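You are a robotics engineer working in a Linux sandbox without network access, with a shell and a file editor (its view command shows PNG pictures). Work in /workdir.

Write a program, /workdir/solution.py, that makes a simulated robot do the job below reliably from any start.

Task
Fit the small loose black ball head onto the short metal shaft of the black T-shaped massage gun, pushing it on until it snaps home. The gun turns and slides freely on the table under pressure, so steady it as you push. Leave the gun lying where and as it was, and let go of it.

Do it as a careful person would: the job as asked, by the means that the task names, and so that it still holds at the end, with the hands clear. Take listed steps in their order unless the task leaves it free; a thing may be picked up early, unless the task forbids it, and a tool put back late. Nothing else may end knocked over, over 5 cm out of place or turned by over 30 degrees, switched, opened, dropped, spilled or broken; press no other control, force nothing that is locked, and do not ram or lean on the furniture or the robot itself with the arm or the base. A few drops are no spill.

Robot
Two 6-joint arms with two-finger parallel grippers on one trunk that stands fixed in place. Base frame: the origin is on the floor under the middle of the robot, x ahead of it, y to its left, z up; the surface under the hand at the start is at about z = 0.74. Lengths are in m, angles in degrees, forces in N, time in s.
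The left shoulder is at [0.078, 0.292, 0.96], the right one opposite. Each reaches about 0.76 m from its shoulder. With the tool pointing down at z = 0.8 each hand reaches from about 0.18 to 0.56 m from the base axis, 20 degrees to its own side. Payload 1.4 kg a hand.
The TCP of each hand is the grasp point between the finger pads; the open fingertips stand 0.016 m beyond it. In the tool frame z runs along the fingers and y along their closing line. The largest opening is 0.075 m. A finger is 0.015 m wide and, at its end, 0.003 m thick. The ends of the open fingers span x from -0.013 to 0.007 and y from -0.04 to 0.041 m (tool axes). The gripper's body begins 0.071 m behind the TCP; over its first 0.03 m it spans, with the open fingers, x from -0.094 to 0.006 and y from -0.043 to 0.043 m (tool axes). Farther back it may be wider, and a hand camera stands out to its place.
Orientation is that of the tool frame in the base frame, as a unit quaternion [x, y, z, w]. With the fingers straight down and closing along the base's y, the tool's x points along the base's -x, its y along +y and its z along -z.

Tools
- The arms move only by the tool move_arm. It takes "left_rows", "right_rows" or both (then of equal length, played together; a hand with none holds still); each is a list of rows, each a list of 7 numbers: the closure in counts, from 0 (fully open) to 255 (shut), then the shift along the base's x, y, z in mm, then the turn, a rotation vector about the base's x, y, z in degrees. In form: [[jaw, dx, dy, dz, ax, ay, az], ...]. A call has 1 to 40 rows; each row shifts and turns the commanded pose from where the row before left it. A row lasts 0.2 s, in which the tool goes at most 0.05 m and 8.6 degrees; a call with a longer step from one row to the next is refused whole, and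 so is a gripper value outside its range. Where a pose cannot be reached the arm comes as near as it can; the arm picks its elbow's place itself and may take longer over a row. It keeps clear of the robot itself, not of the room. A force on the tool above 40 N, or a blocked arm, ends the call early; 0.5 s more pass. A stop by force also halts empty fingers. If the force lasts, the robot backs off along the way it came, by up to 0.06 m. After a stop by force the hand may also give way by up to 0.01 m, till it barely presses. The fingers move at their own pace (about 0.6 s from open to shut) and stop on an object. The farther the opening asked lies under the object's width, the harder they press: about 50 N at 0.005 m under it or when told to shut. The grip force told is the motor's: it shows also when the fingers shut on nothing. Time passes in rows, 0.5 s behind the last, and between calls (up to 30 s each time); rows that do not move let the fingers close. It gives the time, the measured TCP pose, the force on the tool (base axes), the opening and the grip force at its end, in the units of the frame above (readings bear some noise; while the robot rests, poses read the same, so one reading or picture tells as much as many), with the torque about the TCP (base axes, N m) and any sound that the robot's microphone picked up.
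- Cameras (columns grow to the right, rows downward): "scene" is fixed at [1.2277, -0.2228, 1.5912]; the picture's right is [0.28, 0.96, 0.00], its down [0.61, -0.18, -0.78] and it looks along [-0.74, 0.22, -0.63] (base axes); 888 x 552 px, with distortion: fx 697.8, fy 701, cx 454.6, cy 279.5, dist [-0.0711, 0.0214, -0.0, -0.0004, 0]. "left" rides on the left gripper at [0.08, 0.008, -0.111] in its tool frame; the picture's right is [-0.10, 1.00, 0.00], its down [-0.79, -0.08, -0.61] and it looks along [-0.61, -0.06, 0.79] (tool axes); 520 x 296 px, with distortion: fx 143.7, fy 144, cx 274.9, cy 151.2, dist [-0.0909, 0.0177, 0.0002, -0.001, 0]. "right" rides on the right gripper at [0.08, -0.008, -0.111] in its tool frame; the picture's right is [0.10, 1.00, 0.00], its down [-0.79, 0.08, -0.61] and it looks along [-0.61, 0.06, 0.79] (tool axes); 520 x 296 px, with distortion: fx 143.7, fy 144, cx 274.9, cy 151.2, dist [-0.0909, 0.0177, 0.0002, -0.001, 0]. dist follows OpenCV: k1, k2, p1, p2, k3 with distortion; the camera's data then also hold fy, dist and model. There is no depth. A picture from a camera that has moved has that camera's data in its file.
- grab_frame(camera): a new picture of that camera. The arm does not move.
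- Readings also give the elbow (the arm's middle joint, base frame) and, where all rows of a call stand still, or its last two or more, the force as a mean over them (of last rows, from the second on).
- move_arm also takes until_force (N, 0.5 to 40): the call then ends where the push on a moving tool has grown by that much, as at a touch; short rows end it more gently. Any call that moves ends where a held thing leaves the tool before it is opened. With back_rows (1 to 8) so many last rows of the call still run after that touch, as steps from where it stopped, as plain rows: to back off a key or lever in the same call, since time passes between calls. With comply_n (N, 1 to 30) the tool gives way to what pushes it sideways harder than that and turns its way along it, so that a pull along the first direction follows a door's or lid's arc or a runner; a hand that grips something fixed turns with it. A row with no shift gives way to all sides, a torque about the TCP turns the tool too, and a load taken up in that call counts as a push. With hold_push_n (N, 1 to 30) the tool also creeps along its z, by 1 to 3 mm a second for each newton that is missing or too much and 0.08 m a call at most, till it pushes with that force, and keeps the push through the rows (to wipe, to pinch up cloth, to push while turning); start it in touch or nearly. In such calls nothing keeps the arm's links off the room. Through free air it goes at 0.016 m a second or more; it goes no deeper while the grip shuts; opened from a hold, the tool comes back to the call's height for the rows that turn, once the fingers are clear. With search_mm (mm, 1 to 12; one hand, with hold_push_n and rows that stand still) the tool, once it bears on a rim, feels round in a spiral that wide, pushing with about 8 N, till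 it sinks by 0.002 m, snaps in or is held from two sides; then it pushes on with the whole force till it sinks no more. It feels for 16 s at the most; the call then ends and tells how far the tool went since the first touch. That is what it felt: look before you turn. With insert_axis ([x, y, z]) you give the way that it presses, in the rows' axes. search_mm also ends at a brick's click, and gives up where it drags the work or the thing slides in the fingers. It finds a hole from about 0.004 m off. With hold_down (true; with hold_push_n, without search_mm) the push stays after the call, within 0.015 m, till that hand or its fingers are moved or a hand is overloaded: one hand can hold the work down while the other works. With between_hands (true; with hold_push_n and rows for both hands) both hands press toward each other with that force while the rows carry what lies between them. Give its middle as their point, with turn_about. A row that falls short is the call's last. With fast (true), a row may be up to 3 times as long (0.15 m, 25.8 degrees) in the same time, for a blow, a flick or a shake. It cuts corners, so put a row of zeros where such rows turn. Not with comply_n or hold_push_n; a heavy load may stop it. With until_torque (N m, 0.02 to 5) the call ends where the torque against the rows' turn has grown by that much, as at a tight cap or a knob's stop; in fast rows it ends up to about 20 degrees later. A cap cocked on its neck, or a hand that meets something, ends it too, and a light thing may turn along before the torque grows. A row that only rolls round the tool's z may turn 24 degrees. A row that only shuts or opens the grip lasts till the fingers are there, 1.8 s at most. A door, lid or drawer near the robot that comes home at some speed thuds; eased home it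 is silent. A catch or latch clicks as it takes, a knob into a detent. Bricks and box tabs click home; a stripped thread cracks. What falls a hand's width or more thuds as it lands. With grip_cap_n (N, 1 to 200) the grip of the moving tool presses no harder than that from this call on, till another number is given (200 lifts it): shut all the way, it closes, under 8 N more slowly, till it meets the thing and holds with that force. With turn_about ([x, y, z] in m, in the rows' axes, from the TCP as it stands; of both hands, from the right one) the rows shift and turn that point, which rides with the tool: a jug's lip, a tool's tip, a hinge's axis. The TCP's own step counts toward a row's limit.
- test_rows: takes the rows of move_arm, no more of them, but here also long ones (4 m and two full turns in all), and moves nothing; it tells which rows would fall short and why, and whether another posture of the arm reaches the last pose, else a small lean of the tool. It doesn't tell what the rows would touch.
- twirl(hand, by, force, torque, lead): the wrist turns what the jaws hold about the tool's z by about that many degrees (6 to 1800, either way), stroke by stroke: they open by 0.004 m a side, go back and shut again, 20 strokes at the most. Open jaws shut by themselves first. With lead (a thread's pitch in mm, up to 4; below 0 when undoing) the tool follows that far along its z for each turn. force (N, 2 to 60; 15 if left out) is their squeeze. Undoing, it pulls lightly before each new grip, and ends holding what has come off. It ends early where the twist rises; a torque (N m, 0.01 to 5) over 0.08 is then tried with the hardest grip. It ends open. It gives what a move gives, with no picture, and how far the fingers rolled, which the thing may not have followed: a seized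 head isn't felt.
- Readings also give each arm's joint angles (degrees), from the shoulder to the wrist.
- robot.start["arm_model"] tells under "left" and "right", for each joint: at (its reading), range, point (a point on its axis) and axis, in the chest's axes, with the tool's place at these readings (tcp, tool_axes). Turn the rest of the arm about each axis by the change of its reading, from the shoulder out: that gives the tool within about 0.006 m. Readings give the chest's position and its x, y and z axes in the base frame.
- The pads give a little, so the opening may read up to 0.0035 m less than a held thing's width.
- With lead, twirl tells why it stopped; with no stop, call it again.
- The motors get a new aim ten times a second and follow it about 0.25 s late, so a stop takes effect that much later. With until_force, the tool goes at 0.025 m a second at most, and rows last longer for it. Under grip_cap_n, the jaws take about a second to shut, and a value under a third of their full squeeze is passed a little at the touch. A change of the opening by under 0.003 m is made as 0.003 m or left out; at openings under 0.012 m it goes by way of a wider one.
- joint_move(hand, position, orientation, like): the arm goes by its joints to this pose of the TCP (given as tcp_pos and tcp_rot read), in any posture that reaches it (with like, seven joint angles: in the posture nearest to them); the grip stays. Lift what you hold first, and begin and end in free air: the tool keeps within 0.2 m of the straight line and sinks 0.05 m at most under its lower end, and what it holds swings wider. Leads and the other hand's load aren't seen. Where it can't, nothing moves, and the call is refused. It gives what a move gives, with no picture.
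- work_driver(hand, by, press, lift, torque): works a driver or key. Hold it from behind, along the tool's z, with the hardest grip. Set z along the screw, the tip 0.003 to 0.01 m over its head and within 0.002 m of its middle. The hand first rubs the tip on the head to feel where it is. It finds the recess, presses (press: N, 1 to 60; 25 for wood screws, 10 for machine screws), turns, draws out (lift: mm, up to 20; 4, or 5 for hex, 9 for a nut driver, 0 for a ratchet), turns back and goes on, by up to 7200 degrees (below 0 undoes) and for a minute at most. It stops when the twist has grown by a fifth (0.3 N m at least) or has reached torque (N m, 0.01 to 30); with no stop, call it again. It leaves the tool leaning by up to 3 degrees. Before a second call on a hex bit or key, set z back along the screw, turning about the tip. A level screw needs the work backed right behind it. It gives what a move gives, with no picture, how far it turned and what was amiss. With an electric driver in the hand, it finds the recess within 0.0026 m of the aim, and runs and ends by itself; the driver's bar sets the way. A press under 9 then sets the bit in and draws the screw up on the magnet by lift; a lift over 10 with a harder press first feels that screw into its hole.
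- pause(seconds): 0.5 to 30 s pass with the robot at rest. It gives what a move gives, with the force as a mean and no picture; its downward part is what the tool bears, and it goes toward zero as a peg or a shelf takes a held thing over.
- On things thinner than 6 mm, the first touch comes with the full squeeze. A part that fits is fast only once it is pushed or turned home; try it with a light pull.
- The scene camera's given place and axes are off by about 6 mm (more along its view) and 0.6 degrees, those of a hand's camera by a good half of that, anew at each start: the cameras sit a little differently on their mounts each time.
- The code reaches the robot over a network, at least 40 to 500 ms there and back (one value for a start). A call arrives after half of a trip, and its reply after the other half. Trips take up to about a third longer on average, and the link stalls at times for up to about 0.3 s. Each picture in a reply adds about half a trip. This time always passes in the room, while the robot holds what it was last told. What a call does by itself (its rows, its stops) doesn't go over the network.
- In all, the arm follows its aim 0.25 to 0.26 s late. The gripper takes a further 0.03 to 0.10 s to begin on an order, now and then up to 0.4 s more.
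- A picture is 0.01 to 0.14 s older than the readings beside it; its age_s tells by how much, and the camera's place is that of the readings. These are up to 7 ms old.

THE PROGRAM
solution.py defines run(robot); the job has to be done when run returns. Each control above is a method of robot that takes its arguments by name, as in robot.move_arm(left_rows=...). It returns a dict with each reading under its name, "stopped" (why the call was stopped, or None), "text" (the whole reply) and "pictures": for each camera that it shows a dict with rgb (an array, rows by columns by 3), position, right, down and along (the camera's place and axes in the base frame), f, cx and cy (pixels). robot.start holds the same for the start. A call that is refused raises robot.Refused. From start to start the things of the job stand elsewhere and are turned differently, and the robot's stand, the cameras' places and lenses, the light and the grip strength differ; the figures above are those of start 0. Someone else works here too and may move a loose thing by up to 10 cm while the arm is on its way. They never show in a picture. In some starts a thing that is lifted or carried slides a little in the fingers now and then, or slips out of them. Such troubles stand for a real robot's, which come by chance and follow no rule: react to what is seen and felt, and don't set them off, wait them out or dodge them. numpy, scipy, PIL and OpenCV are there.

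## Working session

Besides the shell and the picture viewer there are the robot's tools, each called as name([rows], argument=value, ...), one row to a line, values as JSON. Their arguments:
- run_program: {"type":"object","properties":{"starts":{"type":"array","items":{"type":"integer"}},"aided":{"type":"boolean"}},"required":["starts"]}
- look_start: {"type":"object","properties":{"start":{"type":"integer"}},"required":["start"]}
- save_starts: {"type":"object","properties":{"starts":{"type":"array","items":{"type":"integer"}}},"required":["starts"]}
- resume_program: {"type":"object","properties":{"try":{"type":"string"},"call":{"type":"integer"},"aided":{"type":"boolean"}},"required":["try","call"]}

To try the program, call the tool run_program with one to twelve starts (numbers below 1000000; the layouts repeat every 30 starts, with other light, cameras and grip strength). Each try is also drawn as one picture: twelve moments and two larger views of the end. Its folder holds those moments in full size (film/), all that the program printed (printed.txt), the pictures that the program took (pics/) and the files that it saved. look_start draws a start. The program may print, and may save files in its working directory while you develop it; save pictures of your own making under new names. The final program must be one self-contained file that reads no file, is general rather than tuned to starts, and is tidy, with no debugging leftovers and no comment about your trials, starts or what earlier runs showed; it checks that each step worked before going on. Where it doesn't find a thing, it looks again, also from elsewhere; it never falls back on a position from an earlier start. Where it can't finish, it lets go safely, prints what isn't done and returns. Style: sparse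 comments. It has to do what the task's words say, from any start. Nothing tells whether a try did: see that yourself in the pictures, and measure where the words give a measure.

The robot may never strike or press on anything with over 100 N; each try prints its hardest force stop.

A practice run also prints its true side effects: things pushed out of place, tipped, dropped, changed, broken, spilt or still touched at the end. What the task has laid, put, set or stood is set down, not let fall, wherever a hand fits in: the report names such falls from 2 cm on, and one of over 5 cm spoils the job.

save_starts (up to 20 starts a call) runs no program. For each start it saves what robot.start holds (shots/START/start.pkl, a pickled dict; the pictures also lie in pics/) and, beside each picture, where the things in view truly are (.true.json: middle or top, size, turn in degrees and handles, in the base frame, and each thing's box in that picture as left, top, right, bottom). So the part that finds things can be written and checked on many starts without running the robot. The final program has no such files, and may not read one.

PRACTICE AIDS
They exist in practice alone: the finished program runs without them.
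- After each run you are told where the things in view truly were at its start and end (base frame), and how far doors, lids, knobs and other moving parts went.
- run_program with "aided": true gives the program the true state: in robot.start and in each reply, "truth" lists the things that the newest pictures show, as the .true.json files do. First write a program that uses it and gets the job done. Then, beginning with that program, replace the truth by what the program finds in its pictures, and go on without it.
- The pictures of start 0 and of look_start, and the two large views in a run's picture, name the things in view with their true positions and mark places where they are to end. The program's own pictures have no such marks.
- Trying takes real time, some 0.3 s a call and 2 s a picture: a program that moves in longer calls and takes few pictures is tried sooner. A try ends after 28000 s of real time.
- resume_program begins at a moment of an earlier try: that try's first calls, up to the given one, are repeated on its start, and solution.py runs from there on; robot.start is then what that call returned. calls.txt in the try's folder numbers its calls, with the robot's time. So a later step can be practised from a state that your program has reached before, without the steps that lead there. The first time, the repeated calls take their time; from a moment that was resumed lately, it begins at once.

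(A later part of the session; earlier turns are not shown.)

```bash
cd /workdir; cat dev/p2.py; sed -n 322,442p dev/p1.py
```

```text
# ---------------------------------------------------------------- planning

OPEN, GUN_GAP, LOOSE_GAP, BALL_GAP = 0.075, 0.064, 0.045, 0.035
BALL_IN_TOOL = np.array([-0.001, 0, 0.0085])
GUN_IN_TOOL = np.array([0, 0, 0.006])
HOVER = 0.06
LEANS = np.arange(-30, 46, 5)
APPROACH = np.array([0.025, 0, 0.045])
# Grips on the gun: x, y, heading of the hand's camera side in degrees, and how poorly each takes the push.
GUN_GRIPS = np.array([[-0.093, 0, 0, 0.3], [-0.093, 0, 180, 0.3], [-0.06, -0.042, 90, 0], [-0.06, -0.058, 90, 0.3],
                      [-0.06, -0.07, 270, 1.2], [-0.06, -0.088, 270, 2]])
GUN_TIPS = np.array([SEAT, BARREL[0], HANDLE[0], HANDLE[1], (HANDLE[0] + HANDLE[1]) / 2])
SLIDE_COST = 0.8


def tilted(lean, side=0):
    """Axes of a tool that points down with its camera toward +x, leant that way and tipped sideways (degrees)."""
    return Rotation.from_euler("YX", np.c_[lean, 180 + side + 0 * lean], degrees=True).as_matrix()


def upright(axes):
    return axes[2, 2] > np.cos(BALL_TOPPLED / 2)


def shortfall(value, least, enough):
    """0 where a clearance is ample, rising to 1 where it is just bearable, infinite below that."""
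    return np.where(value >= least, (np.maximum(enough - value, 0) / (enough - least)) ** 2, np.inf)


def beam_distance(points):
    return size(np.maximum(points[..., ::2] - BEAM_CORNER, 0))


def separation(a, b):
    """Clearance between each posture in a and each in b, both given as (centres, radii)."""
    flat = b[0].reshape(-1, 3)
    return np.array([((cdist(centres, flat) - a[1][:, None]).min(0).reshape(-1, len(b[1])) - b[1]).min(1)
                     for centres in a[0].reshape(-1, len(a[1]), 3)])


def between(first, second, share):
    """The gun's pose part way along a slide."""
    middles = [origin + axes @ GUN_MIDDLE for origin, axes in (first, second)]
    axes = turn(share * rotvec(second[1] @ first[1].T)[2]) @ first[1]
    return middles[0] + share * (middles[1] - middles[0]) * [1, 1, 0] - axes @ GUN_MIDDLE, axes


def on(gun, points, axes=np.eye(3)):
    """Points and axes that are given in the gun's frame, in the base frame."""
    return gun[0] + points @ gun[1].T, gun[1] @ axes


def straying(first, second):
    """How far any end of the gun differs between two poses."""
    return size((on(first, GUN_TIPS)[0] - on(second, GUN_TIPS)[0])[:, :2]).max()


class Planner:
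    def __init__(self, tracker):
        self.tracker, self.clutter = tracker, Clutter(tracker)
        self.care = 1  # the weight of clearances against other costs
        self.dead_ends = []  # poses of the gun in which the ball could not be brought to it

    def crowding(self, centres, radii):
        """The cost of being near other things; it stays finite, as their extent is only roughly known."""
        return 50 * np.maximum(2 - self.clutter.distance(centres) / radii, 0) ** 2 @ radii

    def room(self, centres, radii, gun=None):
        """Each sphere's clearance from the table, the gun and the robot's beam."""
        gun = gun or self.tracker.frame("gun")
        return centres[..., 2] - TABLE - radii, gun_distance(centres, gun) - radii, beam_distance(centres) - radii

    def rate(self, hand, positions, axes, gap, above, gun=None):
        """Joints at and `above` tool poses, and their costs."""
        joints, raised = inverse(hand, positions, axes), inverse(hand, positions + above, axes)
        cost = shortfall(np.minimum(joint_margin(joints), joint_margin(raised)), 4 * DEG, 22 * DEG)
        centres, radii = arm_spheres(hand, np.nan_to_num(joints), gap)
        table, gun, beam = self.room(centres, radii, gun)
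        beam = np.minimum(beam, beam_distance(centres + above) - radii)
        cost += shortfall(table[:, FINGER_PARTS:].min(1), 0.008, 0.025) + 1.5 * shortfall(table.min(1), 0.001, 0.006)
        cost += 0.5 * shortfall(gun.min(1), 0.002, 0.008) + shortfall(beam.min(1), 0.015, 0.04)
        cost += self.crowding(centres, radii)
        return np.nan_to_num(joints), np.nan_to_num(raised), self.care * cost

    def holds(self, hand, gun):
        """Ways to grip the gun where it lies: tool poses in the gun frame and costs."""
        index, lean, side = grid(range(len(GUN_GRIPS)), LEANS, range(-16, 17, 8)).T
        grips = GUN_GRIPS[index.astype(int)]
        axes = turn(grips[:, 2] * DEG) @ tilted(lean, side)
        positions = grips[:, :3] * [1, 1, 0] - axes @ GUN_IN_TOOL
        cost = self.rate(hand, *on(gun, positions, axes), GUN_GAP, HOVER * UP)[2]
        cost += grips[:, 3] + (lean / 70) ** 2 + (side / 30) ** 2
        return positions[cost < np.inf], axes[cost < np.inf], cost[cost < np.inf]

    def slides(self, hand, positions, axes, first, second):
        """For each grip, the joints after sliding the gun between two poses, and the cost of the worst moment."""
        poses = [between(first, second, share) for share in np.linspace(0, 1, 6)]
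        joints, _, costs = zip(*(self.rate(hand, *on(gun, positions, axes), GUN_GAP, 0.01 * UP, gun) for gun in poses))
        hits = np.array([(self.clutter.distance(on(gun, GUN_TIPS)[0]) < 0.03).sum() for gun in poses])
        smooth = abs(np.diff(joints, axis=0)).max((0, 2)) < 1
        return joints[-1], np.where(smooth, np.max(costs, 0) - costs[0], np.inf) + 1.5 * (hits.max() - hits[0])

    def grip_to_slide(self, hands, place):
        """The hand and the grip that suit best for sliding the gun to a pose."""
        best, lying = (np.inf, None), self.tracker.frame("gun")
        for hand in hands:
            positions, axes, cost = self.holds(hand, lying)
            if len(cost):
                cost = cost + self.slides(hand, positions, axes, lying, place)[1]
                if cost.min() < best[0]:
                    best = cost.min(), (hand, positions[cost.argmin()], axes[cost.argmin()])
        if not best[1]:
            raise Trouble("no grip lets the gun be slid")
        return best[1]

    def fits(self, hand, tilts, gun):
        """Ways to offer the ball: index of the tilt, joints before the shaft, axes in the gun frame, spheres, costs."""
        index, heading = grid(range(len(tilts)), range(0, 360, 6)).T
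        index = index.astype(int)
        axes = turn(heading * DEG) @ tilts[index]
        skew = np.arctan2(abs(axes[:, 0, 1]), abs(axes[:, 1, 1]))
        usable = (skew < 37 * DEG) & (axes[:, 0, 0] < 0)
        index, axes, skew = index[usable], axes[usable], skew[usable]
        poses = on(gun, SEAT - axes @ BALL_IN_TOOL, axes)
        joints, raised, cost = self.rate(hand, *poses, BALL_GAP, gun[1] @ APPROACH, gun)
        centres, radii = arm_spheres(hand, np.stack([joints, raised], 1), BALL_GAP)
        cost += self.care * self.crowding(centres[:, 1], radii)
        spheres = centres.reshape(len(joints), -1, 3), np.r_[radii, radii]
        cost += 3 * min(np.sign(ARM_BASE[hand][1]) * gun[1][1, 0], 0) ** 2  # the arms would have to cross
        return index, raised, axes, spheres, cost + (skew / (45 * DEG)) ** 2 + 0.3 * (1 + axes[:, 2, 2])

    def picks(self, hand, ball, tilts):
        """Ways to pick the ball up, a row of headings for each tilt: joints, axes and costs."""
        axes = (ball[1] @ turn(np.arange(0, 360, 10) * DEG) @ tilts[:, None]).reshape(-1, 3, 3)
        joints, _, cost = self.rate(hand, ball[0] - axes @ BALL_IN_TOOL, axes, 0.055, HOVER * UP)
        cost += shortfall(-abs(axes[:, 2, 1]), -0.06, 0)
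        return joints.reshape(len(tilts), -1, 6), axes.reshape(len(tilts), -1, 3, 3), cost.reshape(len(tilts), -1)

    def set_down(self, hand, near, lay, held):
        """A free place close to `near`, and axes at which the ball lies still: as it lay, unless that was upright."""
        steps, across = np.arange(-0.1, 0.101, 0.02), unit(held[:, 1] * [1, 1, 0])
        tips = np.array([rot(way * BALL_TOPPLED * across) for way in (-1, 1)] if upright(lay) else [lay])
        x, y, heading, tip = grid(steps, steps, np.arange(0, 360, 20) * DEG, range(len(tips))).T
        places, ball_axes = near + np.c_[x, y, 0 * x], turn(heading) @ tips[tip.astype(int)]
        axes = ball_axes @ held
        cost = self.rate(hand, places - axes @ BALL_IN_TOOL, axes, LOOSE_GAP, HOVER * UP)[2] + axes[:, 2, 2]
        cost += 10 * np.hypot(x, y) + 2 * shortfall(gun_distance(places, self.tracker.frame("gun")), 0.025, 0.08)
        return places[cost.argmin()], ball_axes[cost.argmin()]

    def places(self, gun):
        """Poses in which to work on the gun and their costs: first where it lies, then ever farther slid and turned."""
        middle = gun[0] + gun[1] @ GUN_MIDDLE
        places = [(0, gun)]
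        for share, angle in grid((0, 0.5, 1), np.arange(-160, 161, 20) * DEG):
            shift, axes = share * np.r_[WORK_SPOT - middle[:2], 0], turn(angle) @ gun[1]
            places.append((SLIDE_COST + 2 * size(shift) + 0.3 * abs(angle), (middle + shift - axes @ GUN_MIDDLE, axes)))
        places = [(cost + sum(straying(place, end) < 0.03 for end in self.dead_ends), place) for cost, place in places]
        return sorted(places, key=lambda place: place[0])

    def plan(self, ball=None, held=None):
        """The best postures for both hands, given the lying ball's pose or the carrier's axes with the ball upright."""
        best, lying = {"cost": np.inf}, self.tracker.frame("gun")
        carriers, tilts = (HANDS, tilted(LEANS)) if held is None else ([self.tracker.carrier], held[None])
        holds = {carrier: self.holds(OTHER[carrier], lying) for carrier in carriers}
        picks = {carrier: self.picks(carrier, ball, tilts) for carrier in carriers if held is None}
        for (detour, place), carrier in product(self.places(lying), carriers):
            positions, hold_axes, hold_cost = holds[carrier]
            if detour + hold_cost.min(initial=np.inf) >= best["cost"]:
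                continue
            tilt, joints, _, fit_spheres, fit_cost = self.fits(carrier, tilts, place)
            if held is None:
                pick_joints, pick_axes, pick_cost = picks[carrier]
                pick_cost = 0.7 * pick_cost[tilt] + 0.1 * (pick_joints[tilt, :, 5] - joints[:, 5:]) ** 2
                fit_cost = fit_cost + pick_cost.min(1)
            if detour + hold_cost.min() + fit_cost.min() >= best["cost"]:
                continue
            hold_joints, slide_cost = self.slides(OTHER[carrier], positions, hold_axes, lying, place)
            hold_cost = hold_cost + slide_cost + detour
            for i in np.argsort(hold_cost):
                hopeful = np.flatnonzero(fit_cost + hold_cost[i] < best["cost"])
                if not len(hopeful):
                    break
                holder = arm_spheres(OTHER[carrier], hold_joints[i], LOOSE_GAP)
                apart = separation(holder, (fit_spheres[0][hopeful], fit_spheres[1]))[0]
                cost = hold_cost[i] + fit_cost[hopeful] + 2 * self.care * shortfall(apart, 0.015, 0.05)
                j = hopeful[cost.argmin()]
                if cost.min() < best["cost"]:
                    best = {"cost": cost.min(), "carrier": carrier, "place": None if place is lying else place,
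                            "hold": (positions[i], hold_axes[i]),
                            "pick": pick_axes[tilt[j], pick_cost[j].argmin()] if held is None else held}
        return best

    def spheres(self, hand, joints):
        return arm_spheres(hand, joints, self.tracker.gap[hand])

    def way(self, hand, start, goal, other):
        """Cost and corners of the best path between two postures, with the other arm at the joints `other`."""
        ends = forward(hand, np.array([start, goal]))
        home = unit(ARM_BASE[hand] * [1, 1.3, 0] - ends[0] * [1, 1, 0])
        paths = [np.array([start, goal])]
        if np.array_equal(start, goal):
            return 0, paths[0]
        for lift, back, forth in grid((0, 0.04, 0.09, 0.15), (0, 0.06, 0.14), (0, 0.06, 0.14))[1:]:
            shifted = inverse(hand, ends[0] + lift * UP + home * [[back], [forth]], ends[1])
            paths += [np.array([start, *shifted, goal]), np.array([start, shifted.mean(0), goal])]
        best = np.inf, None
        for path in paths:
            length = size(np.diff(forward(hand, path)[0], axis=0)).sum()
            if joint_margin(path[1:]).min() < 2 * DEG or not length < best[0]:
                continue
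            legs = [np.linspace(a, b, 48 // (len(path) - 1)) for a, b in zip(path, path[1:])]
            centres, radii = self.spheres(hand, np.vstack(legs))
            table, gun, beam = (values.min(1) for values in self.room(centres, radii))
            arm = separation(self.spheres(OTHER[hand], other), (centres, radii))[0]
            lack = [max(min(enough, *values[[0, -1]]) - values.min(), 0) for values, enough in
                    ((table, 0.04), (gun, 0.025), (beam, 0.03), (arm, 0.045), (-self.crowding(centres, radii) / 50, 0))]
            cost = length + 20 * sum(lack)
            clear_of_robot = all(gaps.min() > min(0.012, gaps[0] - 0.003) for gaps in (arm, beam))
            if cost < best[0] and min(table.min(), gun.min()) > -0.005 and clear_of_robot:
                best = cost, path
        return best

    def approach(self, start, held):
        """With the gun held: the carrier's axes for fitting, in the gun frame, and its path toward the shaft."""
        hand, gun = self.tracker.carrier, self.tracker.frame("gun")
        other = self.tracker.joints(OTHER[hand])
        _, goals, axes, spheres, costs = self.fits(hand, held[None], gun)
        costs += 2 * self.care * shortfall(separation(self.spheres(OTHER[hand], other), spheres)[0], 0.012, 0.05)
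        for i in np.argsort(costs)[:np.isfinite(costs).sum()]:
            path = self.way(hand, start, goals[i], other)[1]
            if path is not None:
                return axes[i], path
        self.dead_ends.append(gun)
        raise Trouble("there is no way for the ball to the shaft")

    def passage(self, hand, start, goal, taken, other):
        """Paths that bring a hand to `goal`, the other arm first getting out of its way and of the spheres `taken`."""
        swing = 1 if hand == "right" else -1
        position, axes = forward(OTHER[hand], other)
        inward = unit((ARM_BASE[OTHER[hand]] - position) * [1, 1, 0])
        offsets = grid((0, 0.04, 0.1, 0.16), (0, 0.05, 0.1, 0.15), np.arange(0, 1.3, 0.15))
        asides = inverse(OTHER[hand], position + offsets[:, :2] @ [UP, inward], np.tile(axes, (len(offsets), 1, 1)))
        asides[:, 0] += swing * offsets[:, 2]
        asides = np.vstack([other, asides[1:][joint_margin(asides[1:]) > 3 * DEG]])
        spheres = self.spheres(OTHER[hand], asides)
        apart = separation(taken, spheres).min(0)
        _, gun, beam = (values.min(1) for values in self.room(*spheres))
        costs = size(forward(OTHER[hand], asides)[0] - position) + shortfall(apart, 0.012, 0.06)
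        costs[1:] += 0.05 + (shortfall(np.minimum(gun, beam), 0.015, 0.04) + 0.5 * self.crowding(*spheres))[1:]
        best = np.inf, None
        for i in np.argsort(costs)[:12]:
            if costs[i] + size(forward(hand, goal)[0] - forward(hand, start)[0]) < best[0]:
                first = self.way(OTHER[hand], other, asides[i], start) if i else (0, None)
                second = self.way(hand, start, goal, asides[i])
                cost = costs[i] + 0.3 * first[0] + second[0]
                if cost < best[0]:
                    best = cost, [(OTHER[hand], first[1])] * bool(i) + [(hand, second[1])]
        if best[1] is None:
            raise Trouble(f"no clear way for the {hand} arm")
        return best[1]
    """Kalman filter over the gun, the ball and the errors of arms and cameras, fed by outline edges.

    The gun is its middle with roll, pitch and yaw. The ball is in the frame of its bearer (a hand or the gun), if any.
    """

    def __init__(self, start):
        self.state = np.r_[WORK_SPOT, np.zeros(4), WORK_SPOT, np.zeros(40)]
        self.cov = np.diag(np.r_[LOOSE["gun"][1], LOOSE["ball"][1], [0.008] * 3, [0.6 * DEG] * 3,
                                 HAND_SPREAD, HAND_SPREAD, [0.003] * 6, [0.3] * 3, JOINT_SPREAD, JOINT_SPREAD] ** 2)
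        self.known, self.gripped, self.bearer = set(), set(), None
        self.read, self.gap, self.force, self.mount, self.levers, self.droop = ({} for _ in range(6))
        self.follow(start)
        for hand in HANDS:
            view, (position, axes) = View(start["pictures"][hand]), self.read[hand]
            self.mount[hand] = (view.position - position) @ axes, axes.T @ view.axes

    @property
    def carrier(self):
        return self.bearer if self.bearer in HANDS else None

    def frame(self, thing, state=None):
        """Position and axes of the gun, the ball or a hand's tool."""
        state = self.state if state is None else state
        if thing == "gun":
            axes = rot(state[5] * UP) @ rot([state[3], state[4], 0])
            return state[:3] - axes @ GUN_MIDDLE, axes
        if thing == "ball":
            position, axes = self.frame(self.bearer, state) if self.bearer else (np.zeros(3), np.eye(3))
            return position + axes @ state[BALL], np.eye(3)
        position, axes = self.read[thing]
        error = self.pose_error(thing, state)
        return position + error[:3], rot(error[3:]) @ axes

    def pose_error(self, hand, state):
        return state[POSE_ERROR[hand]] + self.levers[hand] @ (state[JOINT_ERROR[hand]] + self.droop[hand])

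    def ball_on_gun(self):
        origin, axes = self.frame("gun")
        return (self.frame("ball")[0] - origin) @ axes

    def as_read(self, hand, position, axes):
        error = self.pose_error(hand, self.state)
        return position - error[:3], rot(-error[3:]) @ axes

    def joints(self, hand):
        return inverse(hand, *self.read[hand], stretched=0)

    def follow(self, reply):
        for hand in HANDS:
            self.gap[hand], self.force[hand] = reply[hand + "_finger_gap"], np.array(reply[hand + "_wrist_force"])
            axes = Rotation.from_quat(reply[hand + "_tcp_rot"]).as_matrix()
            self.moved_to(hand, np.array(reply[hand + "_tcp_pos"]), axes)

    def moved_to(self, hand, position, axes):
        before = self.read.get(hand, (position, axes))
        motion = np.r_[position - before[0], rotvec(axes @ before[1].T)]
        shift, angle = size(motion[:3]), size(motion[3:])
        if hand == self.carrier and size(self.ball_on_gun() - SEAT) < 0.005:
            # Once the shaft holds the ball, the joints flex and the hand makes only a part of the motion read.
            self.cov[POSE_ERROR[hand], POSE_ERROR[hand]] += np.outer(motion, motion) * 0.4 / max(1, shift / 0.01) ** 2
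        play = np.clip(0.4 * shift, 0.0001, 0.0006)
        drift = np.repeat([size([play, 0.02 * shift, 0.008 * angle]), size([4 * play, 0.1 * shift, 0.04 * angle])], 3)
        drift = np.minimum(drift, 0.95 * HAND_SPREAD)
        keep = np.ones(len(self.state))
        keep[POSE_ERROR[hand]] = np.sqrt(1 - (drift / HAND_SPREAD) ** 2)
        self.state, self.cov = self.state * keep, self.cov * np.outer(keep, keep)
        self.loosen(POSE_ERROR[hand], drift)
        self.read[hand] = position, axes
        self.levers[hand], self.droop[hand] = jacobian(hand, self.joints(hand)), droop(hand, self.joints(hand))

    def loosen(self, part, spread):
        self.cov[part, part] += np.diag(np.square(spread))

    def unsettle(self, much):
        """Allow for the hands and what they grip to have given way."""
        for hand in HANDS:
            self.loosen(POSE_ERROR[hand], much * np.repeat([0.0007, 0.003], 3))
        if "gun" in self.gripped:
            self.loosen(GUN, much * np.array([0.0007, 0.0007, 0.0003, 0.004, 0.007, 0.007]))
        if "ball" in self.gripped:
            self.loosen(BALL, much * np.array([0.0005, 0.0001, 0.0005]))

    def reset(self, part, value, spread):
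        self.state[part] = value
        self.cov[part, :] = self.cov[:, part] = 0
        self.loosen(part, spread)

    def take_ball(self, hand):
        def in_tool(state):
            position, axes = self.frame(hand, state)
            return np.r_[state[GUN], (self.frame("ball", state)[0] - position) @ axes, state[BALL.stop:]]
        slope = derivative(in_tool, self.state)
        self.state, self.cov, self.bearer = in_tool(self.state), slope @ self.cov @ slope.T, hand
        self.loosen(BALL, [0.0007] * 3)
        self.reset(slice(7, 8), 0, [0.0003])
        self.gripped.add("ball")

    def seat_ball(self, play):
        self.bearer = "gun"
        self.reset(BALL, SEAT, [play] * 3)

    def lose_ball(self):
        self.reset(BALL, self.frame("ball")[0], LOOSE["ball"][1])
        self.bearer = None
        self.gripped.discard("ball")
        self.known.discard("ball")

    def settle_gun(self, play):
        """Take the gun to lie flat on the table, having shifted by about `play`."""
        self.loosen(GUN, play * np.array([1, 1, 0, 0, 0, 10]))
        self.reset(slice(2, 5), on_table("gun", self.state)[2:5], play * np.array([0.3, 4, 4]))

    def carry_gun(self, hand, before):
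        """Let the gun follow the hand that has slid it, whose frame was `before`."""
        position, axes = self.frame(hand)
        self.state[:2] = (position + axes @ before[1].T @ (self.state[:3] - before[0]))[:2]
        self.state[5] += rotvec(axes @ before[1].T)[2]
        self.settle_gun(0.004)

    def touch_table(self, hand):
        """Take in that the table bears a hand up; False if the fingertips are too high for that."""
```

run_program(starts=[324,325,326,327,328,329,177,178,179,180,181,182], aided=false)

```text
start 324: the program ran to its end; ended at 152 s after 117 calls; force stops 0; side effects: none; picture: runs/090_start324/film.png
truly, at the start (base frame, m): massage gun middle [0.464, 0.203, 0.76], turned -7.0 degrees; ball head middle [0.42, -0.06, 0.755], turned -90.0 degrees; mate cup middle [0.608, -0.217, 0.788], turned -90.0 degrees; flat side panel middle [0.665, 0.269, 0.74], its own corners [[0.559, 0.327, 0.74], [0.557, 0.215, 0.74], [0.772, 0.211, 0.74], [0.774, 0.323, 0.74]], 100% lying open; panel sleeve middle [0.616, 0.556, 0.951], turned -164.0 degrees; flask cup middle [0.608, -0.315, 0.972], turned -70.0 degrees
truly, at the end (base frame, m): massage gun middle [0.463, 0.203, 0.76], turned -8.0 degrees; mate cup middle [0.608, -0.217, 0.788], turned -90.0 degrees; ball head middle [0.544, 0.239, 0.761], turned -12.0 degrees; phone middle [0.697, -0.07, 0.79], turned -130.0 degrees; vacuum flask middle [0.608, -0.315, 0.857], turned -70.0 degrees; flask cup middle [0.608, -0.315, 0.972], turned -70.0 degrees; pen middle [0.6, -0.41, 0.745], turned -30.0 degrees; carton lid middle [0.783, -0.138, 0.795], turned to -0.0 degrees (shut 0.0, open 170.0); flat side panel middle [0.665, 0.269, 0.74], its own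 corners [[0.559, 0.327, 0.74], [0.557, 0.215, 0.74], [0.772, 0.211, 0.74], [0.774, 0.323, 0.74]], 100% lying open; green carton middle [0.783, -0.138, 0.767], turned -130.0 degrees; black case middle [0.745, -0.316, 0.767], turned -130.0 degrees; loose steel tube middle [0.791, 0.028, 0.745], turned -92.0 degrees; loose steel tube middle [0.779, 0.053, 0.745], turned -90.0 degrees; flat side panel middle [0.726, 0.261, 0.741], its own corners [[0.622, 0.323, 0.741], [0.615, 0.212, 0.741], [0.83, 0.198, 0.74], [0.837, 0.31, 0.74]], 100% lying open; inner tier side panel middle [0.616, 0.556, 0.85], its own corners [[0.6, 0.61, 0.758], [0.632, 0.502, 0.758], [0.632, 0.502, 0.942], [0.6, 0.61, 0.942]], 5% lying open; loose steel tube middle [0.825, 0.008, 0.745], turned -92.0 degrees
truly, parts that move: carton lid turns from 0 (shut) to 170 (open) degrees: -0 at the start, -0 to -0 on the way, -0 at the end

start 325: the program ran to its end; ended at 103 s after 78 calls; force stops 0; side effects: none; picture: runs/090_start325/film.png
truly, at the start (base frame, m): massage gun middle [0.348, 0.03, 0.76], turned 143.0 degrees; ball head middle [0.42, -0.11, 0.755], turned -90.0 degrees; flask cup middle [0.608, -0.365, 0.972], turned -70.0 degrees; mate cup middle [0.608, -0.267, 0.788], turned -90.0 degrees; vacuum flask middle [0.608, -0.365, 0.857], turned -70.0 degrees; pen middle [0.6, -0.46, 0.745], turned -30.0 degrees; phone middle [0.697, -0.12, 0.79], turned -130.0 degrees; black case middle [0.745, -0.366, 0.767], turned -130.0 degrees; carton lid middle [0.783, -0.188, 0.795], turned to -0.0 degrees (shut 0.0, open 170.0); green carton middle [0.783, -0.188, 0.767], turned -130.0 degrees; parts tray middle [0.52, -0.62, 0.757], turned -10.0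 degrees
truly, at the end (base frame, m): massage gun middle [0.296, -0.056, 0.76], turned 144.0 degrees; ball head middle [0.208, -0.049, 0.761], turned -6.0 degrees; mate cup middle [0.608, -0.267, 0.788], turned -90.0 degrees; phone middle [0.697, -0.12, 0.79], turned -130.0 degrees; vacuum flask middle [0.608, -0.365, 0.857], turned -70.0 degrees
truly, parts that move: carton lid turns from 0 (shut) to 170 (open) degrees: -0 at the start, -0 to -0 on the way, -0 at the end

start 326: the program ran to its end; ended at 97 s after 72 calls; force stops 0; side effects: none; picture: runs/090_start326/film.png
truly, at the start (base frame, m): massage gun middle [0.496, 0.076, 0.76], turned 10.0 degrees; ball head middle [0.42, -0.11, 0.755], turned -90.0 degrees; flat side panel middle [0.665, 0.219, 0.74], its own corners [[0.558, 0.277, 0.74], [0.557, 0.165, 0.74], [0.771, 0.161, 0.74], [0.773, 0.273, 0.74]], 100% lying open; flat side panel middle [0.726, 0.211, 0.741], its own corners [[0.622, 0.273, 0.741], [0.615, 0.162, 0.741], [0.83, 0.149, 0.74], [0.837, 0.26, 0.74]], 100% lying open; inner tier steel tube middle [0.617, 0.502, 0.951], turned -164.0 degrees; panel sleeve middle [0.616, 0.506, 0.951], turned -164.0 degrees; flask cup middle [0.608, -0.365, 0.972], turned -70.0 degrees; inner tier side panel middle [0.616, 0.506, 0.85], its own corners [[0.6, 0.56, 0.758], [0.632, 0.452, 0.758], [0.632, 0.452, 0.942], [0.6, 0.56, 0.942]], 5% lying open; mate cup middle [0.608, -0.267, 0.788], turned -90.0 degrees
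truly, at the end (base frame, m): massage gun middle [0.498, 0.078, 0.76], turned 10.0 degrees; ball head middle [0.562, 0.137, 0.761], turned -6.0 degrees; mate cup middle [0.608, -0.267, 0.788], turned -90.0 degrees; phone middle [0.697, -0.12, 0.79], turned -130.0 degrees; vacuum flask middle [0.608, -0.365, 0.857], turned -70.0 degrees; flat side panel middle [0.665, 0.219, 0.74], its own corners [[0.558, 0.277, 0.74], [0.557, 0.165, 0.74], [0.771, 0.161, 0.74], [0.773, 0.273, 0.74]], 100% lying open; flask cup middle [0.608, -0.365, 0.972], turned -70.0 degrees; carton lid middle [0.783, -0.188, 0.795], turned to -0.0 degrees (shut 0.0, open 170.0); green carton middle [0.783, -0.188, 0.767], turned -129.0 degrees; loose steel tube middle [0.779, 0.004, 0.745], turned -90.0 degrees; loose steel tube middle [0.791, -0.022, 0.745], turned -92.0 degrees; flat side panel middle [0.726, 0.211, 0.741], its own corners [[0.622, 0.273, 0.741], [0.615, 0.162, 0.741], [0.83, 0.149, 0.74], [0.837, 0.26, 0.74]], 100% lying open; loose steel tube middle [0.825, -0.042, 0.745], turned -92.0 degrees; black case middle [0.745, -0.366, 0.767], turned -130.0 degrees; loose steel tube middle [0.82, -0.01, 0.745], turned -92.0 degrees; inner tier side panel middle [0.616, 0.506, 0.85], its own corners [[0.6, 0.56, 0.758], [0.632, 0.452, 0.758], [0.632, 0.452, 0.942], [0.6, 0.56, 0.942]], 5% lying open
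truly, parts that move: carton lid turns from 0 (shut) to 170 (open) degrees: -0 at the start, -0 to -0 on the way, -0 at the end

start 327: the program ran to its end; ended at 97 s after 81 calls; force stops 0; side effects: none; picture: runs/090_start327/film.png
truly, at the start (base frame, m): massage gun middle [0.591, 0.172, 0.76], turned -85.0 degrees; ball head middle [0.42, -0.01, 0.755], turned -90.0 degrees; flask cup middle [0.608, -0.265, 0.972], turned -70.0 degrees; mate cup middle [0.608, -0.167, 0.788], turned -90.0 degrees; vacuum flask middle [0.608, -0.265, 0.857], turned -70.0 degrees
truly, at the end (base frame, m): massage gun middle [0.589, 0.169, 0.76], turned -85.0 degrees; ball head middle [0.642, 0.099, 0.761], turned 28.0 degrees; flat side panel middle [0.665, 0.319, 0.74], its own corners [[0.559, 0.377, 0.74], [0.557, 0.265, 0.74], [0.772, 0.261, 0.74], [0.774, 0.373, 0.74]], 100% lying open; flat side panel middle [0.726, 0.311, 0.741], its own corners [[0.622, 0.373, 0.741], [0.615, 0.262, 0.741], [0.83, 0.248, 0.74], [0.837, 0.36, 0.74]], 100% lying open; phone middle [0.697, -0.02, 0.79], turned -130.0 degrees; loose steel tube middle [0.779, 0.103, 0.745], turned -90.0 degrees; loose steel tube middle [0.791, 0.078, 0.745], turned -92.0 degrees; mate cup middle [0.608, -0.167, 0.788], turned -90.0 degrees; loose steel tube middle [0.82, 0.09, 0.745], turned -92.0 degrees; loose steel tube middle [0.825, 0.058, 0.745], turned -92.0 degrees; vacuum flask middle [0.608, -0.265, 0.857], turned -70.0 degrees; flask cup middle [0.608, -0.265, 0.972], turned -70.0 degrees; carton lid middle [0.783, -0.088, 0.795], turned to -0.0 degrees (shut 0.0, open 170.0); inner tier steel tube middle [0.617, 0.602, 0.951], turned -164.0 degrees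; panel sleeve middle [0.616, 0.606, 0.951], turned -164.0 degrees; inner tier side panel middle [0.616, 0.606, 0.85], its own corners [[0.6, 0.66, 0.758], [0.632, 0.552, 0.758], [0.632, 0.552, 0.942], [0.6, 0.66, 0.942]], 5% lying open
truly, parts that move: carton lid turns from 0 (shut) to 170 (open) degrees: -0 at the start, -0 to -0 on the way, -0 at the end

start 328: the program ran to its end; ended at 147 s after 127 calls; force stops 0; side effects: none; picture: runs/090_start328/film.png
truly, at the start (base frame, m): massage gun middle [0.49, 0.068, 0.76], turned -77.0 degrees; ball head middle [0.42, -0.11, 0.755], turned -90.0 degrees; flask cup middle [0.608, -0.365, 0.972], turned -70.0 degrees; mate cup middle [0.608, -0.267, 0.788], turned -90.0 degrees; vacuum flask middle [0.608, -0.365, 0.857], turned -70.0 degrees; phone middle [0.697, -0.12, 0.79], turned -130.0 degrees; flat side panel middle [0.665, 0.219, 0.74], its own corners [[0.559, 0.277, 0.74], [0.557, 0.165, 0.74], [0.772, 0.161, 0.74], [0.774, 0.273, 0.74]], 100% lying open
truly, at the end (base frame, m): massage gun middle [0.419, 0.036, 0.76], turned -80.0 degrees; ball head middle [0.478, -0.029, 0.761], turned -93.0 degrees; mate cup middle [0.608, -0.267, 0.788], turned -90.0 degrees; phone middle [0.697, -0.12, 0.79], turned -130.0 degrees; flat side panel middle [0.665, 0.219, 0.74], its own corners [[0.559, 0.277, 0.74], [0.557, 0.165, 0.74], [0.772, 0.161, 0.74], [0.774, 0.273, 0.74]], 100% lying open; vacuum flask middle [0.608, -0.365, 0.857], turned -70.0 degrees; flat side panel middle [0.726, 0.211, 0.741], its own corners [[0.622, 0.273, 0.741], [0.615, 0.162, 0.741], [0.83, 0.148, 0.74], [0.837, 0.26, 0.74]], 100% lying open; carton lid middle [0.783, -0.188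, 0.795], turned to -0.0 degrees (shut 0.0, open 170.0); green carton middle [0.783, -0.188, 0.767], turned -130.0 degrees; flask cup middle [0.608, -0.365, 0.972], turned -70.0 degrees; pen middle [0.6, -0.46, 0.745], turned -30.0 degrees; loose steel tube middle [0.779, 0.003, 0.745], turned -90.0 degrees; loose steel tube middle [0.791, -0.022, 0.745], turned -92.0 degrees; black case middle [0.745, -0.366, 0.767], turned -130.0 degrees; loose steel tube middle [0.825, -0.042, 0.745], turned -92.0 degrees; loose steel tube middle [0.82, -0.01, 0.745], turned -92.0 degrees
truly, parts that move: carton lid turns from 0 (shut) to 170 (open) degrees: -0 at the start, -0 to -0 on the way, -0 at the end

start 329: the program ran to its end; ended at 99 s after 80 calls; force stops 0; side effects: none; picture: runs/090_start329/film.png
truly, at the start (base frame, m): massage gun middle [0.508, 0.127, 0.76], turned -18.0 degrees; ball head middle [0.42, -0.06, 0.755], turned -90.0 degrees; mate cup middle [0.608, -0.217, 0.788], turned -90.0 degrees; flask cup middle [0.608, -0.315, 0.972], turned -70.0 degrees; flat side panel middle [0.665, 0.269, 0.74], its own corners [[0.559, 0.327, 0.74], [0.557, 0.215, 0.74], [0.772, 0.211, 0.74], [0.774, 0.323, 0.74]], 100% lying open; vacuum flask middle [0.608, -0.315, 0.857], turned -70.0 degrees; phone middle [0.697, -0.07, 0.79], turned -130.0 degrees; inner tier steel tube middle [0.617, 0.552, 0.951], turned -164.0 degrees; panel sleeve middle [0.616, 0.556, 0.951], turned -164.0 degrees; inner tier side panel middle [0.616, 0.556, 0.85], its own corners [[0.6, 0.61, 0.758], [0.632, 0.502, 0.758], [0.632, 0.502, 0.942], [0.6, 0.61, 0.942]], 5% lying open; flat side panel middle [0.726, 0.261, 0.741], its own corners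 [[0.622, 0.323, 0.741], [0.615, 0.212, 0.741], [0.83, 0.198, 0.74], [0.837, 0.31, 0.74]], 100% lying open
truly, at the end (base frame, m): massage gun middle [0.51, 0.128, 0.76], turned -18.0 degrees; mate cup middle [0.608, -0.217, 0.788], turned -90.0 degrees; ball head middle [0.595, 0.149, 0.761], turned -35.0 degrees; vacuum flask middle [0.608, -0.315, 0.857], turned -70.0 degrees; phone middle [0.697, -0.07, 0.79], turned -130.0 degrees; flask cup middle [0.608, -0.315, 0.972], turned -70.0 degrees; flat side panel middle [0.665, 0.269, 0.74], its own corners [[0.559, 0.327, 0.74], [0.557, 0.215, 0.74], [0.772, 0.211, 0.74], [0.774, 0.323, 0.74]], 100% lying open; carton lid middle [0.783, -0.138, 0.795], turned to -0.0 degrees (shut 0.0, open 170.0); pen middle [0.6, -0.41, 0.745], turned -30.0 degrees; green carton middle [0.783, -0.138, 0.767], turned -130.0 degrees; flat side panel middle [0.726, 0.261, 0.741], its own corners [[0.622, 0.323, 0.741], [0.615, 0.212, 0.741], [0.83, 0.198, 0.74], [0.837, 0.31, 0.74]], 100% lying open; black case middle [0.745, -0.316, 0.767], turned -130.0 degrees; loose steel tube middle [0.791, 0.028, 0.745], turned -92.0 degrees; loose steel tube middle [0.779, 0.053, 0.745], turned -90.0 degrees; loose steel tube middle [0.825, 0.008, 0.745], turned -92.0 degrees; instruction leaflet middle [0.846, -0.236, 0.794], its own corners [[0.881, -0.109, 0.804], [0.728, -0.294, 0.806], [0.813, -0.363, 0.8], [0.963, -0.178, 0.779]], 100% lying open
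truly, parts that move: carton lid turns from 0 (shut) to 170 (open) degrees: -0 at the start, -0 to -0 on the way, -0 at the end

start 177: the program ran to its end; ended at 104 s after 81 calls; force stops 0; side effects: none; picture: runs/090_start177/film.png
truly, at the start (base frame, m): massage gun middle [0.591, 0.172, 0.76], turned -85.0 degrees; ball head middle [0.42, -0.01, 0.755], turned -90.0 degrees; mate cup middle [0.608, -0.167, 0.788], turned -90.0 degrees; flask cup middle [0.608, -0.265, 0.972], turned -70.0 degrees; vacuum flask middle [0.608, -0.265, 0.857], turned -70.0 degrees
truly, at the end (base frame, m): massage gun middle [0.592, 0.175, 0.76], turned -85.0 degrees; ball head middle [0.646, 0.105, 0.761], turned 16.0 degrees; flat side panel middle [0.665, 0.319, 0.74], its own corners [[0.558, 0.377, 0.74], [0.557, 0.265, 0.74], [0.771, 0.261, 0.74], [0.773, 0.373, 0.74]], 100% lying open; flat side panel middle [0.726, 0.311, 0.741], its own corners [[0.622, 0.373, 0.741], [0.615, 0.262, 0.741], [0.83, 0.249, 0.74], [0.837, 0.36, 0.74]], 100% lying open; phone middle [0.697, -0.02, 0.79], turned -130.0 degrees; loose steel tube middle [0.779, 0.104, 0.745], turned -90.0 degrees; loose steel tube middle [0.791, 0.078, 0.745], turned -92.0 degrees; loose steel tube middle [0.82, 0.09, 0.745], turned -92.0 degrees; mate cup middle [0.608, -0.167, 0.788], turned -90.0 degrees; loose steel tube middle [0.825, 0.058, 0.745], turned -92.0 degrees; carton lid middle [0.783, -0.088, 0.795], turned to -0.0 degrees (shut 0.0, open 170.0); vacuum flask middle [0.608, -0.265, 0.857], turned -70.0 degrees; green carton middle [0.783, -0.088, 0.767], turned -129.0 degrees; flask cup middle [0.608, -0.265, 0.972], turned -70.0 degrees; inner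 tier steel tube middle [0.617, 0.602, 0.951], turned -164.0 degrees; inner tier side panel middle [0.616, 0.606, 0.85], its own corners [[0.6, 0.66, 0.758], [0.632, 0.552, 0.758], [0.632, 0.552, 0.942], [0.6, 0.66, 0.942]], 5% lying open
truly, parts that move: carton lid turns from 0 (shut) to 170 (open) degrees: -0 at the start, -0 to -0 on the way, -0 at the end

start 178: the program ran to its end; ended at 131 s after 127 calls; force stops 0; side effects: none; picture: runs/090_start178/film.png
truly, at the start (base frame, m): massage gun middle [0.49, 0.068, 0.76], turned -77.0 degrees; ball head middle [0.42, -0.11, 0.755], turned -90.0 degrees; mate cup middle [0.608, -0.267, 0.788], turned -90.0 degrees; flask cup middle [0.608, -0.365, 0.972], turned -70.0 degrees; vacuum flask middle [0.608, -0.365, 0.857], turned -70.0 degrees; phone middle [0.697, -0.12, 0.79], turned -130.0 degrees; pen middle [0.6, -0.46, 0.745], turned -30.0 degrees; carton lid middle [0.783, -0.188, 0.795], turned to -0.0 degrees (shut 0.0, open 170.0)
truly, at the end (base frame, m): massage gun middle [0.489, 0.067, 0.76], turned -77.0 degrees; ball head middle [0.552, 0.005, 0.761], turned -79.0 degrees; flat side panel middle [0.665, 0.219, 0.74], its own corners [[0.559, 0.277, 0.74], [0.557, 0.165, 0.74], [0.772, 0.161, 0.74], [0.774, 0.273, 0.74]], 100% lying open; mate cup middle [0.608, -0.267, 0.788], turned -90.0 degrees; flat side panel middle [0.726, 0.211, 0.741], its own corners [[0.622, 0.273, 0.741], [0.615, 0.162, 0.741], [0.83, 0.148, 0.74], [0.837, 0.26, 0.74]], 100% lying open; phone middle [0.697, -0.12, 0.79], turned -130.0 degrees; vacuum flask middle [0.608, -0.365, 0.857], turned -70.0 degrees; flask cup middle [0.608, -0.365, 0.972], turned -70.0 degrees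; carton lid middle [0.783, -0.188, 0.795], turned to -0.0 degrees (shut 0.0, open 170.0); loose steel tube middle [0.779, 0.003, 0.745], turned -90.0 degrees; green carton middle [0.783, -0.188, 0.767], turned -130.0 degrees; loose steel tube middle [0.791, -0.022, 0.745], turned -92.0 degrees; pen middle [0.6, -0.46, 0.745], turned -30.0 degrees; loose steel tube middle [0.82, -0.01, 0.745], turned -92.0 degrees; loose steel tube middle [0.825, -0.042, 0.745], turned -92.0 degrees; black case middle [0.745, -0.366, 0.767], turned -130.0 degrees
truly, parts that move: carton lid turns from 0 (shut) to 170 (open) degrees: -0 at the start, -0 to -0 on the way, -0 at the end

start 179: the program ran to its end; ended at 153 s after 142 calls; force stops 0; side effects: none; picture: runs/090_start179/film.png
truly, at the start (base frame, m): massage gun middle [0.508, 0.127, 0.76], turned -18.0 degrees; ball head middle [0.42, -0.06, 0.755], turned -90.0 degrees; mate cup middle [0.608, -0.217, 0.788], turned -90.0 degrees; flask cup middle [0.608, -0.315, 0.972], turned -70.0 degrees; vacuum flask middle [0.608, -0.315, 0.857], turned -70.0 degrees
truly, at the end (base frame, m): massage gun middle [0.509, 0.127, 0.76], turned -18.0 degrees; ball head middle [0.594, 0.149, 0.761], turned -47.0 degrees; mate cup middle [0.608, -0.217, 0.788], turned -90.0 degrees; vacuum flask middle [0.608, -0.315, 0.857], turned -70.0 degrees; flat side panel middle [0.665, 0.269, 0.74], its own corners [[0.559, 0.327, 0.74], [0.557, 0.215, 0.74], [0.772, 0.211, 0.74], [0.774, 0.323, 0.74]], 100% lying open; flask cup middle [0.608, -0.315, 0.972], turned -70.0 degrees; phone middle [0.697, -0.07, 0.79], turned -130.0 degrees; flat side panel middle [0.726, 0.261, 0.741], its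 own corners [[0.622, 0.323, 0.741], [0.615, 0.212, 0.741], [0.83, 0.198, 0.74], [0.837, 0.31, 0.74]], 100% lying open; pen middle [0.6, -0.41, 0.745], turned -30.0 degrees; loose steel tube middle [0.779, 0.053, 0.745], turned -90.0 degrees; loose steel tube middle [0.791, 0.028, 0.745], turned -92.0 degrees; carton lid middle [0.783, -0.138, 0.795], turned to -0.0 degrees (shut 0.0, open 170.0); black case middle [0.745, -0.316, 0.767], turned -130.0 degrees; loose steel tube middle [0.82, 0.04, 0.745], turned -92.0 degrees; green carton middle [0.783, -0.138, 0.767], turned -130.0 degrees; loose steel tube middle [0.825, 0.008, 0.745], turned -92.0 degrees
truly, parts that move: carton lid turns from 0 (shut) to 170 (open) degrees: -0 at the start, -0 to -0 on the way, -0 at the end

start 180: the program ran to its end; ended at 96 s after 75 calls; force stops 0; side effects: none; picture: runs/090_start180/film.png
truly, at the start (base frame, m): massage gun middle [0.517, 0.164, 0.76], turned 27.0 degrees; ball head middle [0.47, -0.11, 0.755], turned -90.0 degrees; mate cup middle [0.658, -0.267, 0.788], turned -90.0 degrees; flask cup middle [0.658, -0.365, 0.972], turned -70.0 degrees; flat side panel middle [0.715, 0.219, 0.74], its own corners [[0.608, 0.277, 0.74], [0.607, 0.165, 0.74], [0.821, 0.161, 0.74], [0.823, 0.273, 0.74]], 100% lying open; vacuum flask middle [0.658, -0.365, 0.857], turned -70.0 degrees; inner tier steel tube middle [0.667, 0.502, 0.951], turned -164.0 degrees; panel sleeve middle [0.666, 0.506, 0.951], turned -164.0 degrees; inner tier side panel middle [0.666, 0.506, 0.85], its own corners [[0.65, 0.56, 0.758], [0.682, 0.452, 0.758], [0.682, 0.452, 0.942], [0.65, 0.56, 0.942]], 5% lying open
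truly, at the end (base frame, m): massage gun middle [0.517, 0.161, 0.76], turned 25.0 degrees; ball head middle [0.564, 0.235, 0.761], turned 14.0 degrees; mate cup middle [0.658, -0.267, 0.788], turned -90.0 degrees; phone middle [0.747, -0.12, 0.79], turned -130.0 degrees; flat side panel middle [0.715, 0.219, 0.74], its own corners [[0.608, 0.277, 0.74], [0.607, 0.165, 0.74], [0.821, 0.161, 0.74], [0.823, 0.273, 0.74]], 100% lying open; vacuum flask middle [0.658, -0.365, 0.857], turned -70.0 degrees; carton lid middle [0.833, -0.188, 0.795], turned to -0.0 degrees (shut 0.0, open 170.0); flask cup middle [0.658, -0.365, 0.972], turned -70.0 degrees; green carton middle [0.833, -0.188, 0.767], turned -129.0 degrees; loose steel tube middle [0.829, 0.004, 0.745], turned -90.0 degrees; loose steel tube middle [0.841, -0.022, 0.745], turned -92.0 degrees; flat side panel middle [0.776, 0.211, 0.741], its own corners [[0.672, 0.273, 0.741], [0.665, 0.162, 0.741], [0.88, 0.149, 0.74], [0.887, 0.26, 0.74]], 100% lying open; loose steel tube middle [0.875, -0.042, 0.745], turned -92.0 degrees; loose steel tube middle [0.87, -0.01, 0.745], turned -92.0 degrees; black case middle [0.795, -0.366, 0.767], turned -130.0 degrees; pen middle [0.65, -0.46, 0.745], turned -30.0 degrees
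truly, parts that move: carton lid turns from 0 (shut) to 170 (open) degrees: -0 at the start, -0 to -0 on the way, -0 at the end

start 181: the program ran to its end; ended at 78 s after 66 calls; force stops 0; side effects: none; picture: runs/090_start181/film.png
truly, at the start (base frame, m): massage gun middle [0.363, 0.012, 0.76], turned -71.0 degrees; ball head middle [0.37, -0.11, 0.755], turned -90.0 degrees; flask cup middle [0.558, -0.365, 0.972], turned -70.0 degrees; mate cup middle [0.558, -0.267, 0.788], turned -90.0 degrees; vacuum flask middle [0.558, -0.365, 0.857], turned -70.0 degrees; phone middle [0.647, -0.12, 0.79], turned -130.0 degrees; pen middle [0.55, -0.46, 0.745], turned -30.0 degrees; flat side panel middle [0.615, 0.219, 0.74], its own corners [[0.509, 0.277, 0.74], [0.507, 0.165, 0.74], [0.722, 0.161, 0.74], [0.724, 0.273, 0.74]], 100% lying open; carton lid middle [0.733, -0.188, 0.795], turned to -0.0 degrees (shut 0.0, open 170.0); black case middle [0.695, -0.366, 0.767], turned -130.0 degrees; green carton middle [0.733, -0.188, 0.767], turned -130.0 degrees; flat side panel middle [0.676, 0.211, 0.741], its own corners [[0.572, 0.273, 0.741], [0.565, 0.162, 0.741], [0.78, 0.148, 0.74], [0.787, 0.26, 0.74]], 100% lying open; inner tier steel tube middle [0.567, 0.502, 0.951], turned -164.0 degrees
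truly, at the end (base frame, m): massage gun middle [0.363, 0.012, 0.76], turned -71.0 degrees; ball head middle [0.432, -0.043, 0.761], turned -83.0 degrees; mate cup middle [0.558, -0.267, 0.788], turned -90.0 degrees; phone middle [0.647, -0.12, 0.79], turned -130.0 degrees; vacuum flask middle [0.558, -0.365, 0.857], turned -70.0 degrees; flat side panel middle [0.615, 0.219, 0.74], its own corners [[0.509, 0.277, 0.74], [0.507, 0.165, 0.74], [0.722, 0.161, 0.74], [0.724, 0.273, 0.74]], 100% lying open; flask cup middle [0.558, -0.365, 0.972], turned -70.0 degrees; carton lid middle [0.733, -0.188, 0.795], turned to -0.0 degrees (shut 0.0, open 170.0); flat side panel middle [0.676, 0.211, 0.741], its own corners [[0.572, 0.273, 0.741], [0.565, 0.162, 0.741], [0.78, 0.148, 0.74], [0.787, 0.26, 0.74]], 100% lying open; green carton middle [0.733, -0.188, 0.767], turned -130.0 degrees; pen middle [0.55, -0.46, 0.745], turned -30.0 degrees; loose steel tube middle [0.729, 0.003, 0.745], turned -90.0 degrees; loose steel tube middle [0.741, -0.022, 0.745], turned -92.0 degrees; black case middle [0.695, -0.366, 0.767], turned -130.0 degrees; loose steel tube middle [0.775, -0.042, 0.745], turned -92.0 degrees; loose steel tube middle [0.77, -0.01, 0.745], turned -92.0 degrees
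truly, parts that move: carton lid turns from 0 (shut) to 170 (open) degrees: -0 at the start, -0 to -0 on the way, -0 at the end

start 182: the program ran to its end; ended at 164 s after 107 calls; force stops 0; side effects: none; picture: runs/090_start182/film.png
truly, at the start (base frame, m): massage gun middle [0.345, 0.221, 0.76], turned 11.0 degrees; ball head middle [0.37, -0.01, 0.755], turned -90.0 degrees; inner tier steel tube middle [0.567, 0.602, 0.951], turned -164.0 degrees; panel sleeve middle [0.566, 0.606, 0.951], turned -164.0 degrees; inner tier side panel middle [0.566, 0.606, 0.85], its own corners [[0.55, 0.66, 0.758], [0.582, 0.552, 0.758], [0.582, 0.552, 0.942], [0.55, 0.66, 0.942]], 5% lying open; flat side panel middle [0.615, 0.319, 0.74], its own corners [[0.509, 0.377, 0.74], [0.507, 0.265, 0.74], [0.722, 0.261, 0.74], [0.724, 0.373, 0.74]], 100% lying open; mate cup middle [0.558, -0.167, 0.788], turned -90.0 degrees; panel sleeve middle [0.566, 0.606, 0.748], turned -164.0 degrees; phone middle [0.647, -0.02, 0.79], turned -130.0 degrees; flask cup middle [0.558, -0.265, 0.972], turned -70.0 degrees; vacuum flask middle [0.558, -0.265, 0.857], turned -70.0 degrees; flat side panel middle [0.676, 0.311, 0.741], its own corners [[0.572, 0.373, 0.741], [0.565, 0.262, 0.741], [0.78, 0.248, 0.74], [0.787, 0.36, 0.74]], 100% lying open; middle tier steel tube middle [0.519, 0.767, 0.951], turned -164.0 degrees; panel sleeve middle [0.518, 0.771, 0.951], turned -164.0 degrees; middle tier side panel middle [0.518, 0.771, 0.85], its own corners [[0.502, 0.825, 0.758], [0.534, 0.717, 0.758], [0.534, 0.717, 0.942], [0.502, 0.825, 0.942]], 6% lying open
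truly, at the end (base frame, m): massage gun middle [0.345, 0.219, 0.76], turned 11.0 degrees; ball head middle [0.409, 0.279, 0.761], turned -42.0 degrees; mate cup middle [0.558, -0.167, 0.788], turned -90.0 degrees; phone middle [0.647, -0.02, 0.79], turned -130.0 degrees; vacuum flask middle [0.558, -0.265, 0.857], turned -70.0 degrees; flask cup middle [0.558, -0.265, 0.972], turned -70.0 degrees; carton lid middle [0.733, -0.088, 0.795], turned to -0.0 degrees (shut 0.0, open 170.0); green carton middle [0.733, -0.088, 0.767], turned -130.0 degrees; loose steel tube middle [0.729, 0.103, 0.745], turned -90.0 degrees; loose steel tube middle [0.741, 0.078, 0.745], turned -92.0 degrees; loose steel tube middle [0.775, 0.058, 0.745], turned -92.0 degrees; black case middle [0.695, -0.266, 0.767], turned -130.0 degrees; loose steel tube middle [0.77, 0.09, 0.745], turned -92.0 degrees; flat side panel middle [0.615, 0.319, 0.74], its own corners [[0.509, 0.377, 0.74], [0.507, 0.265, 0.74], [0.722, 0.261, 0.74], [0.724, 0.373, 0.74]], 100% lying open; pen middle [0.55, -0.36, 0.745], turned -30.0 degrees; instruction leaflet middle [0.796, -0.186, 0.794], its own corners [[0.831, -0.059, 0.804], [0.678, -0.244, 0.806], [0.763, -0.313, 0.8], [0.913, -0.128, 0.779]], 100% lying open
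truly, parts that move: carton lid turns from 0 (shut) to 170 (open) degrees: -0 at the start, -0 to -0 on the way, -0 at the end
```

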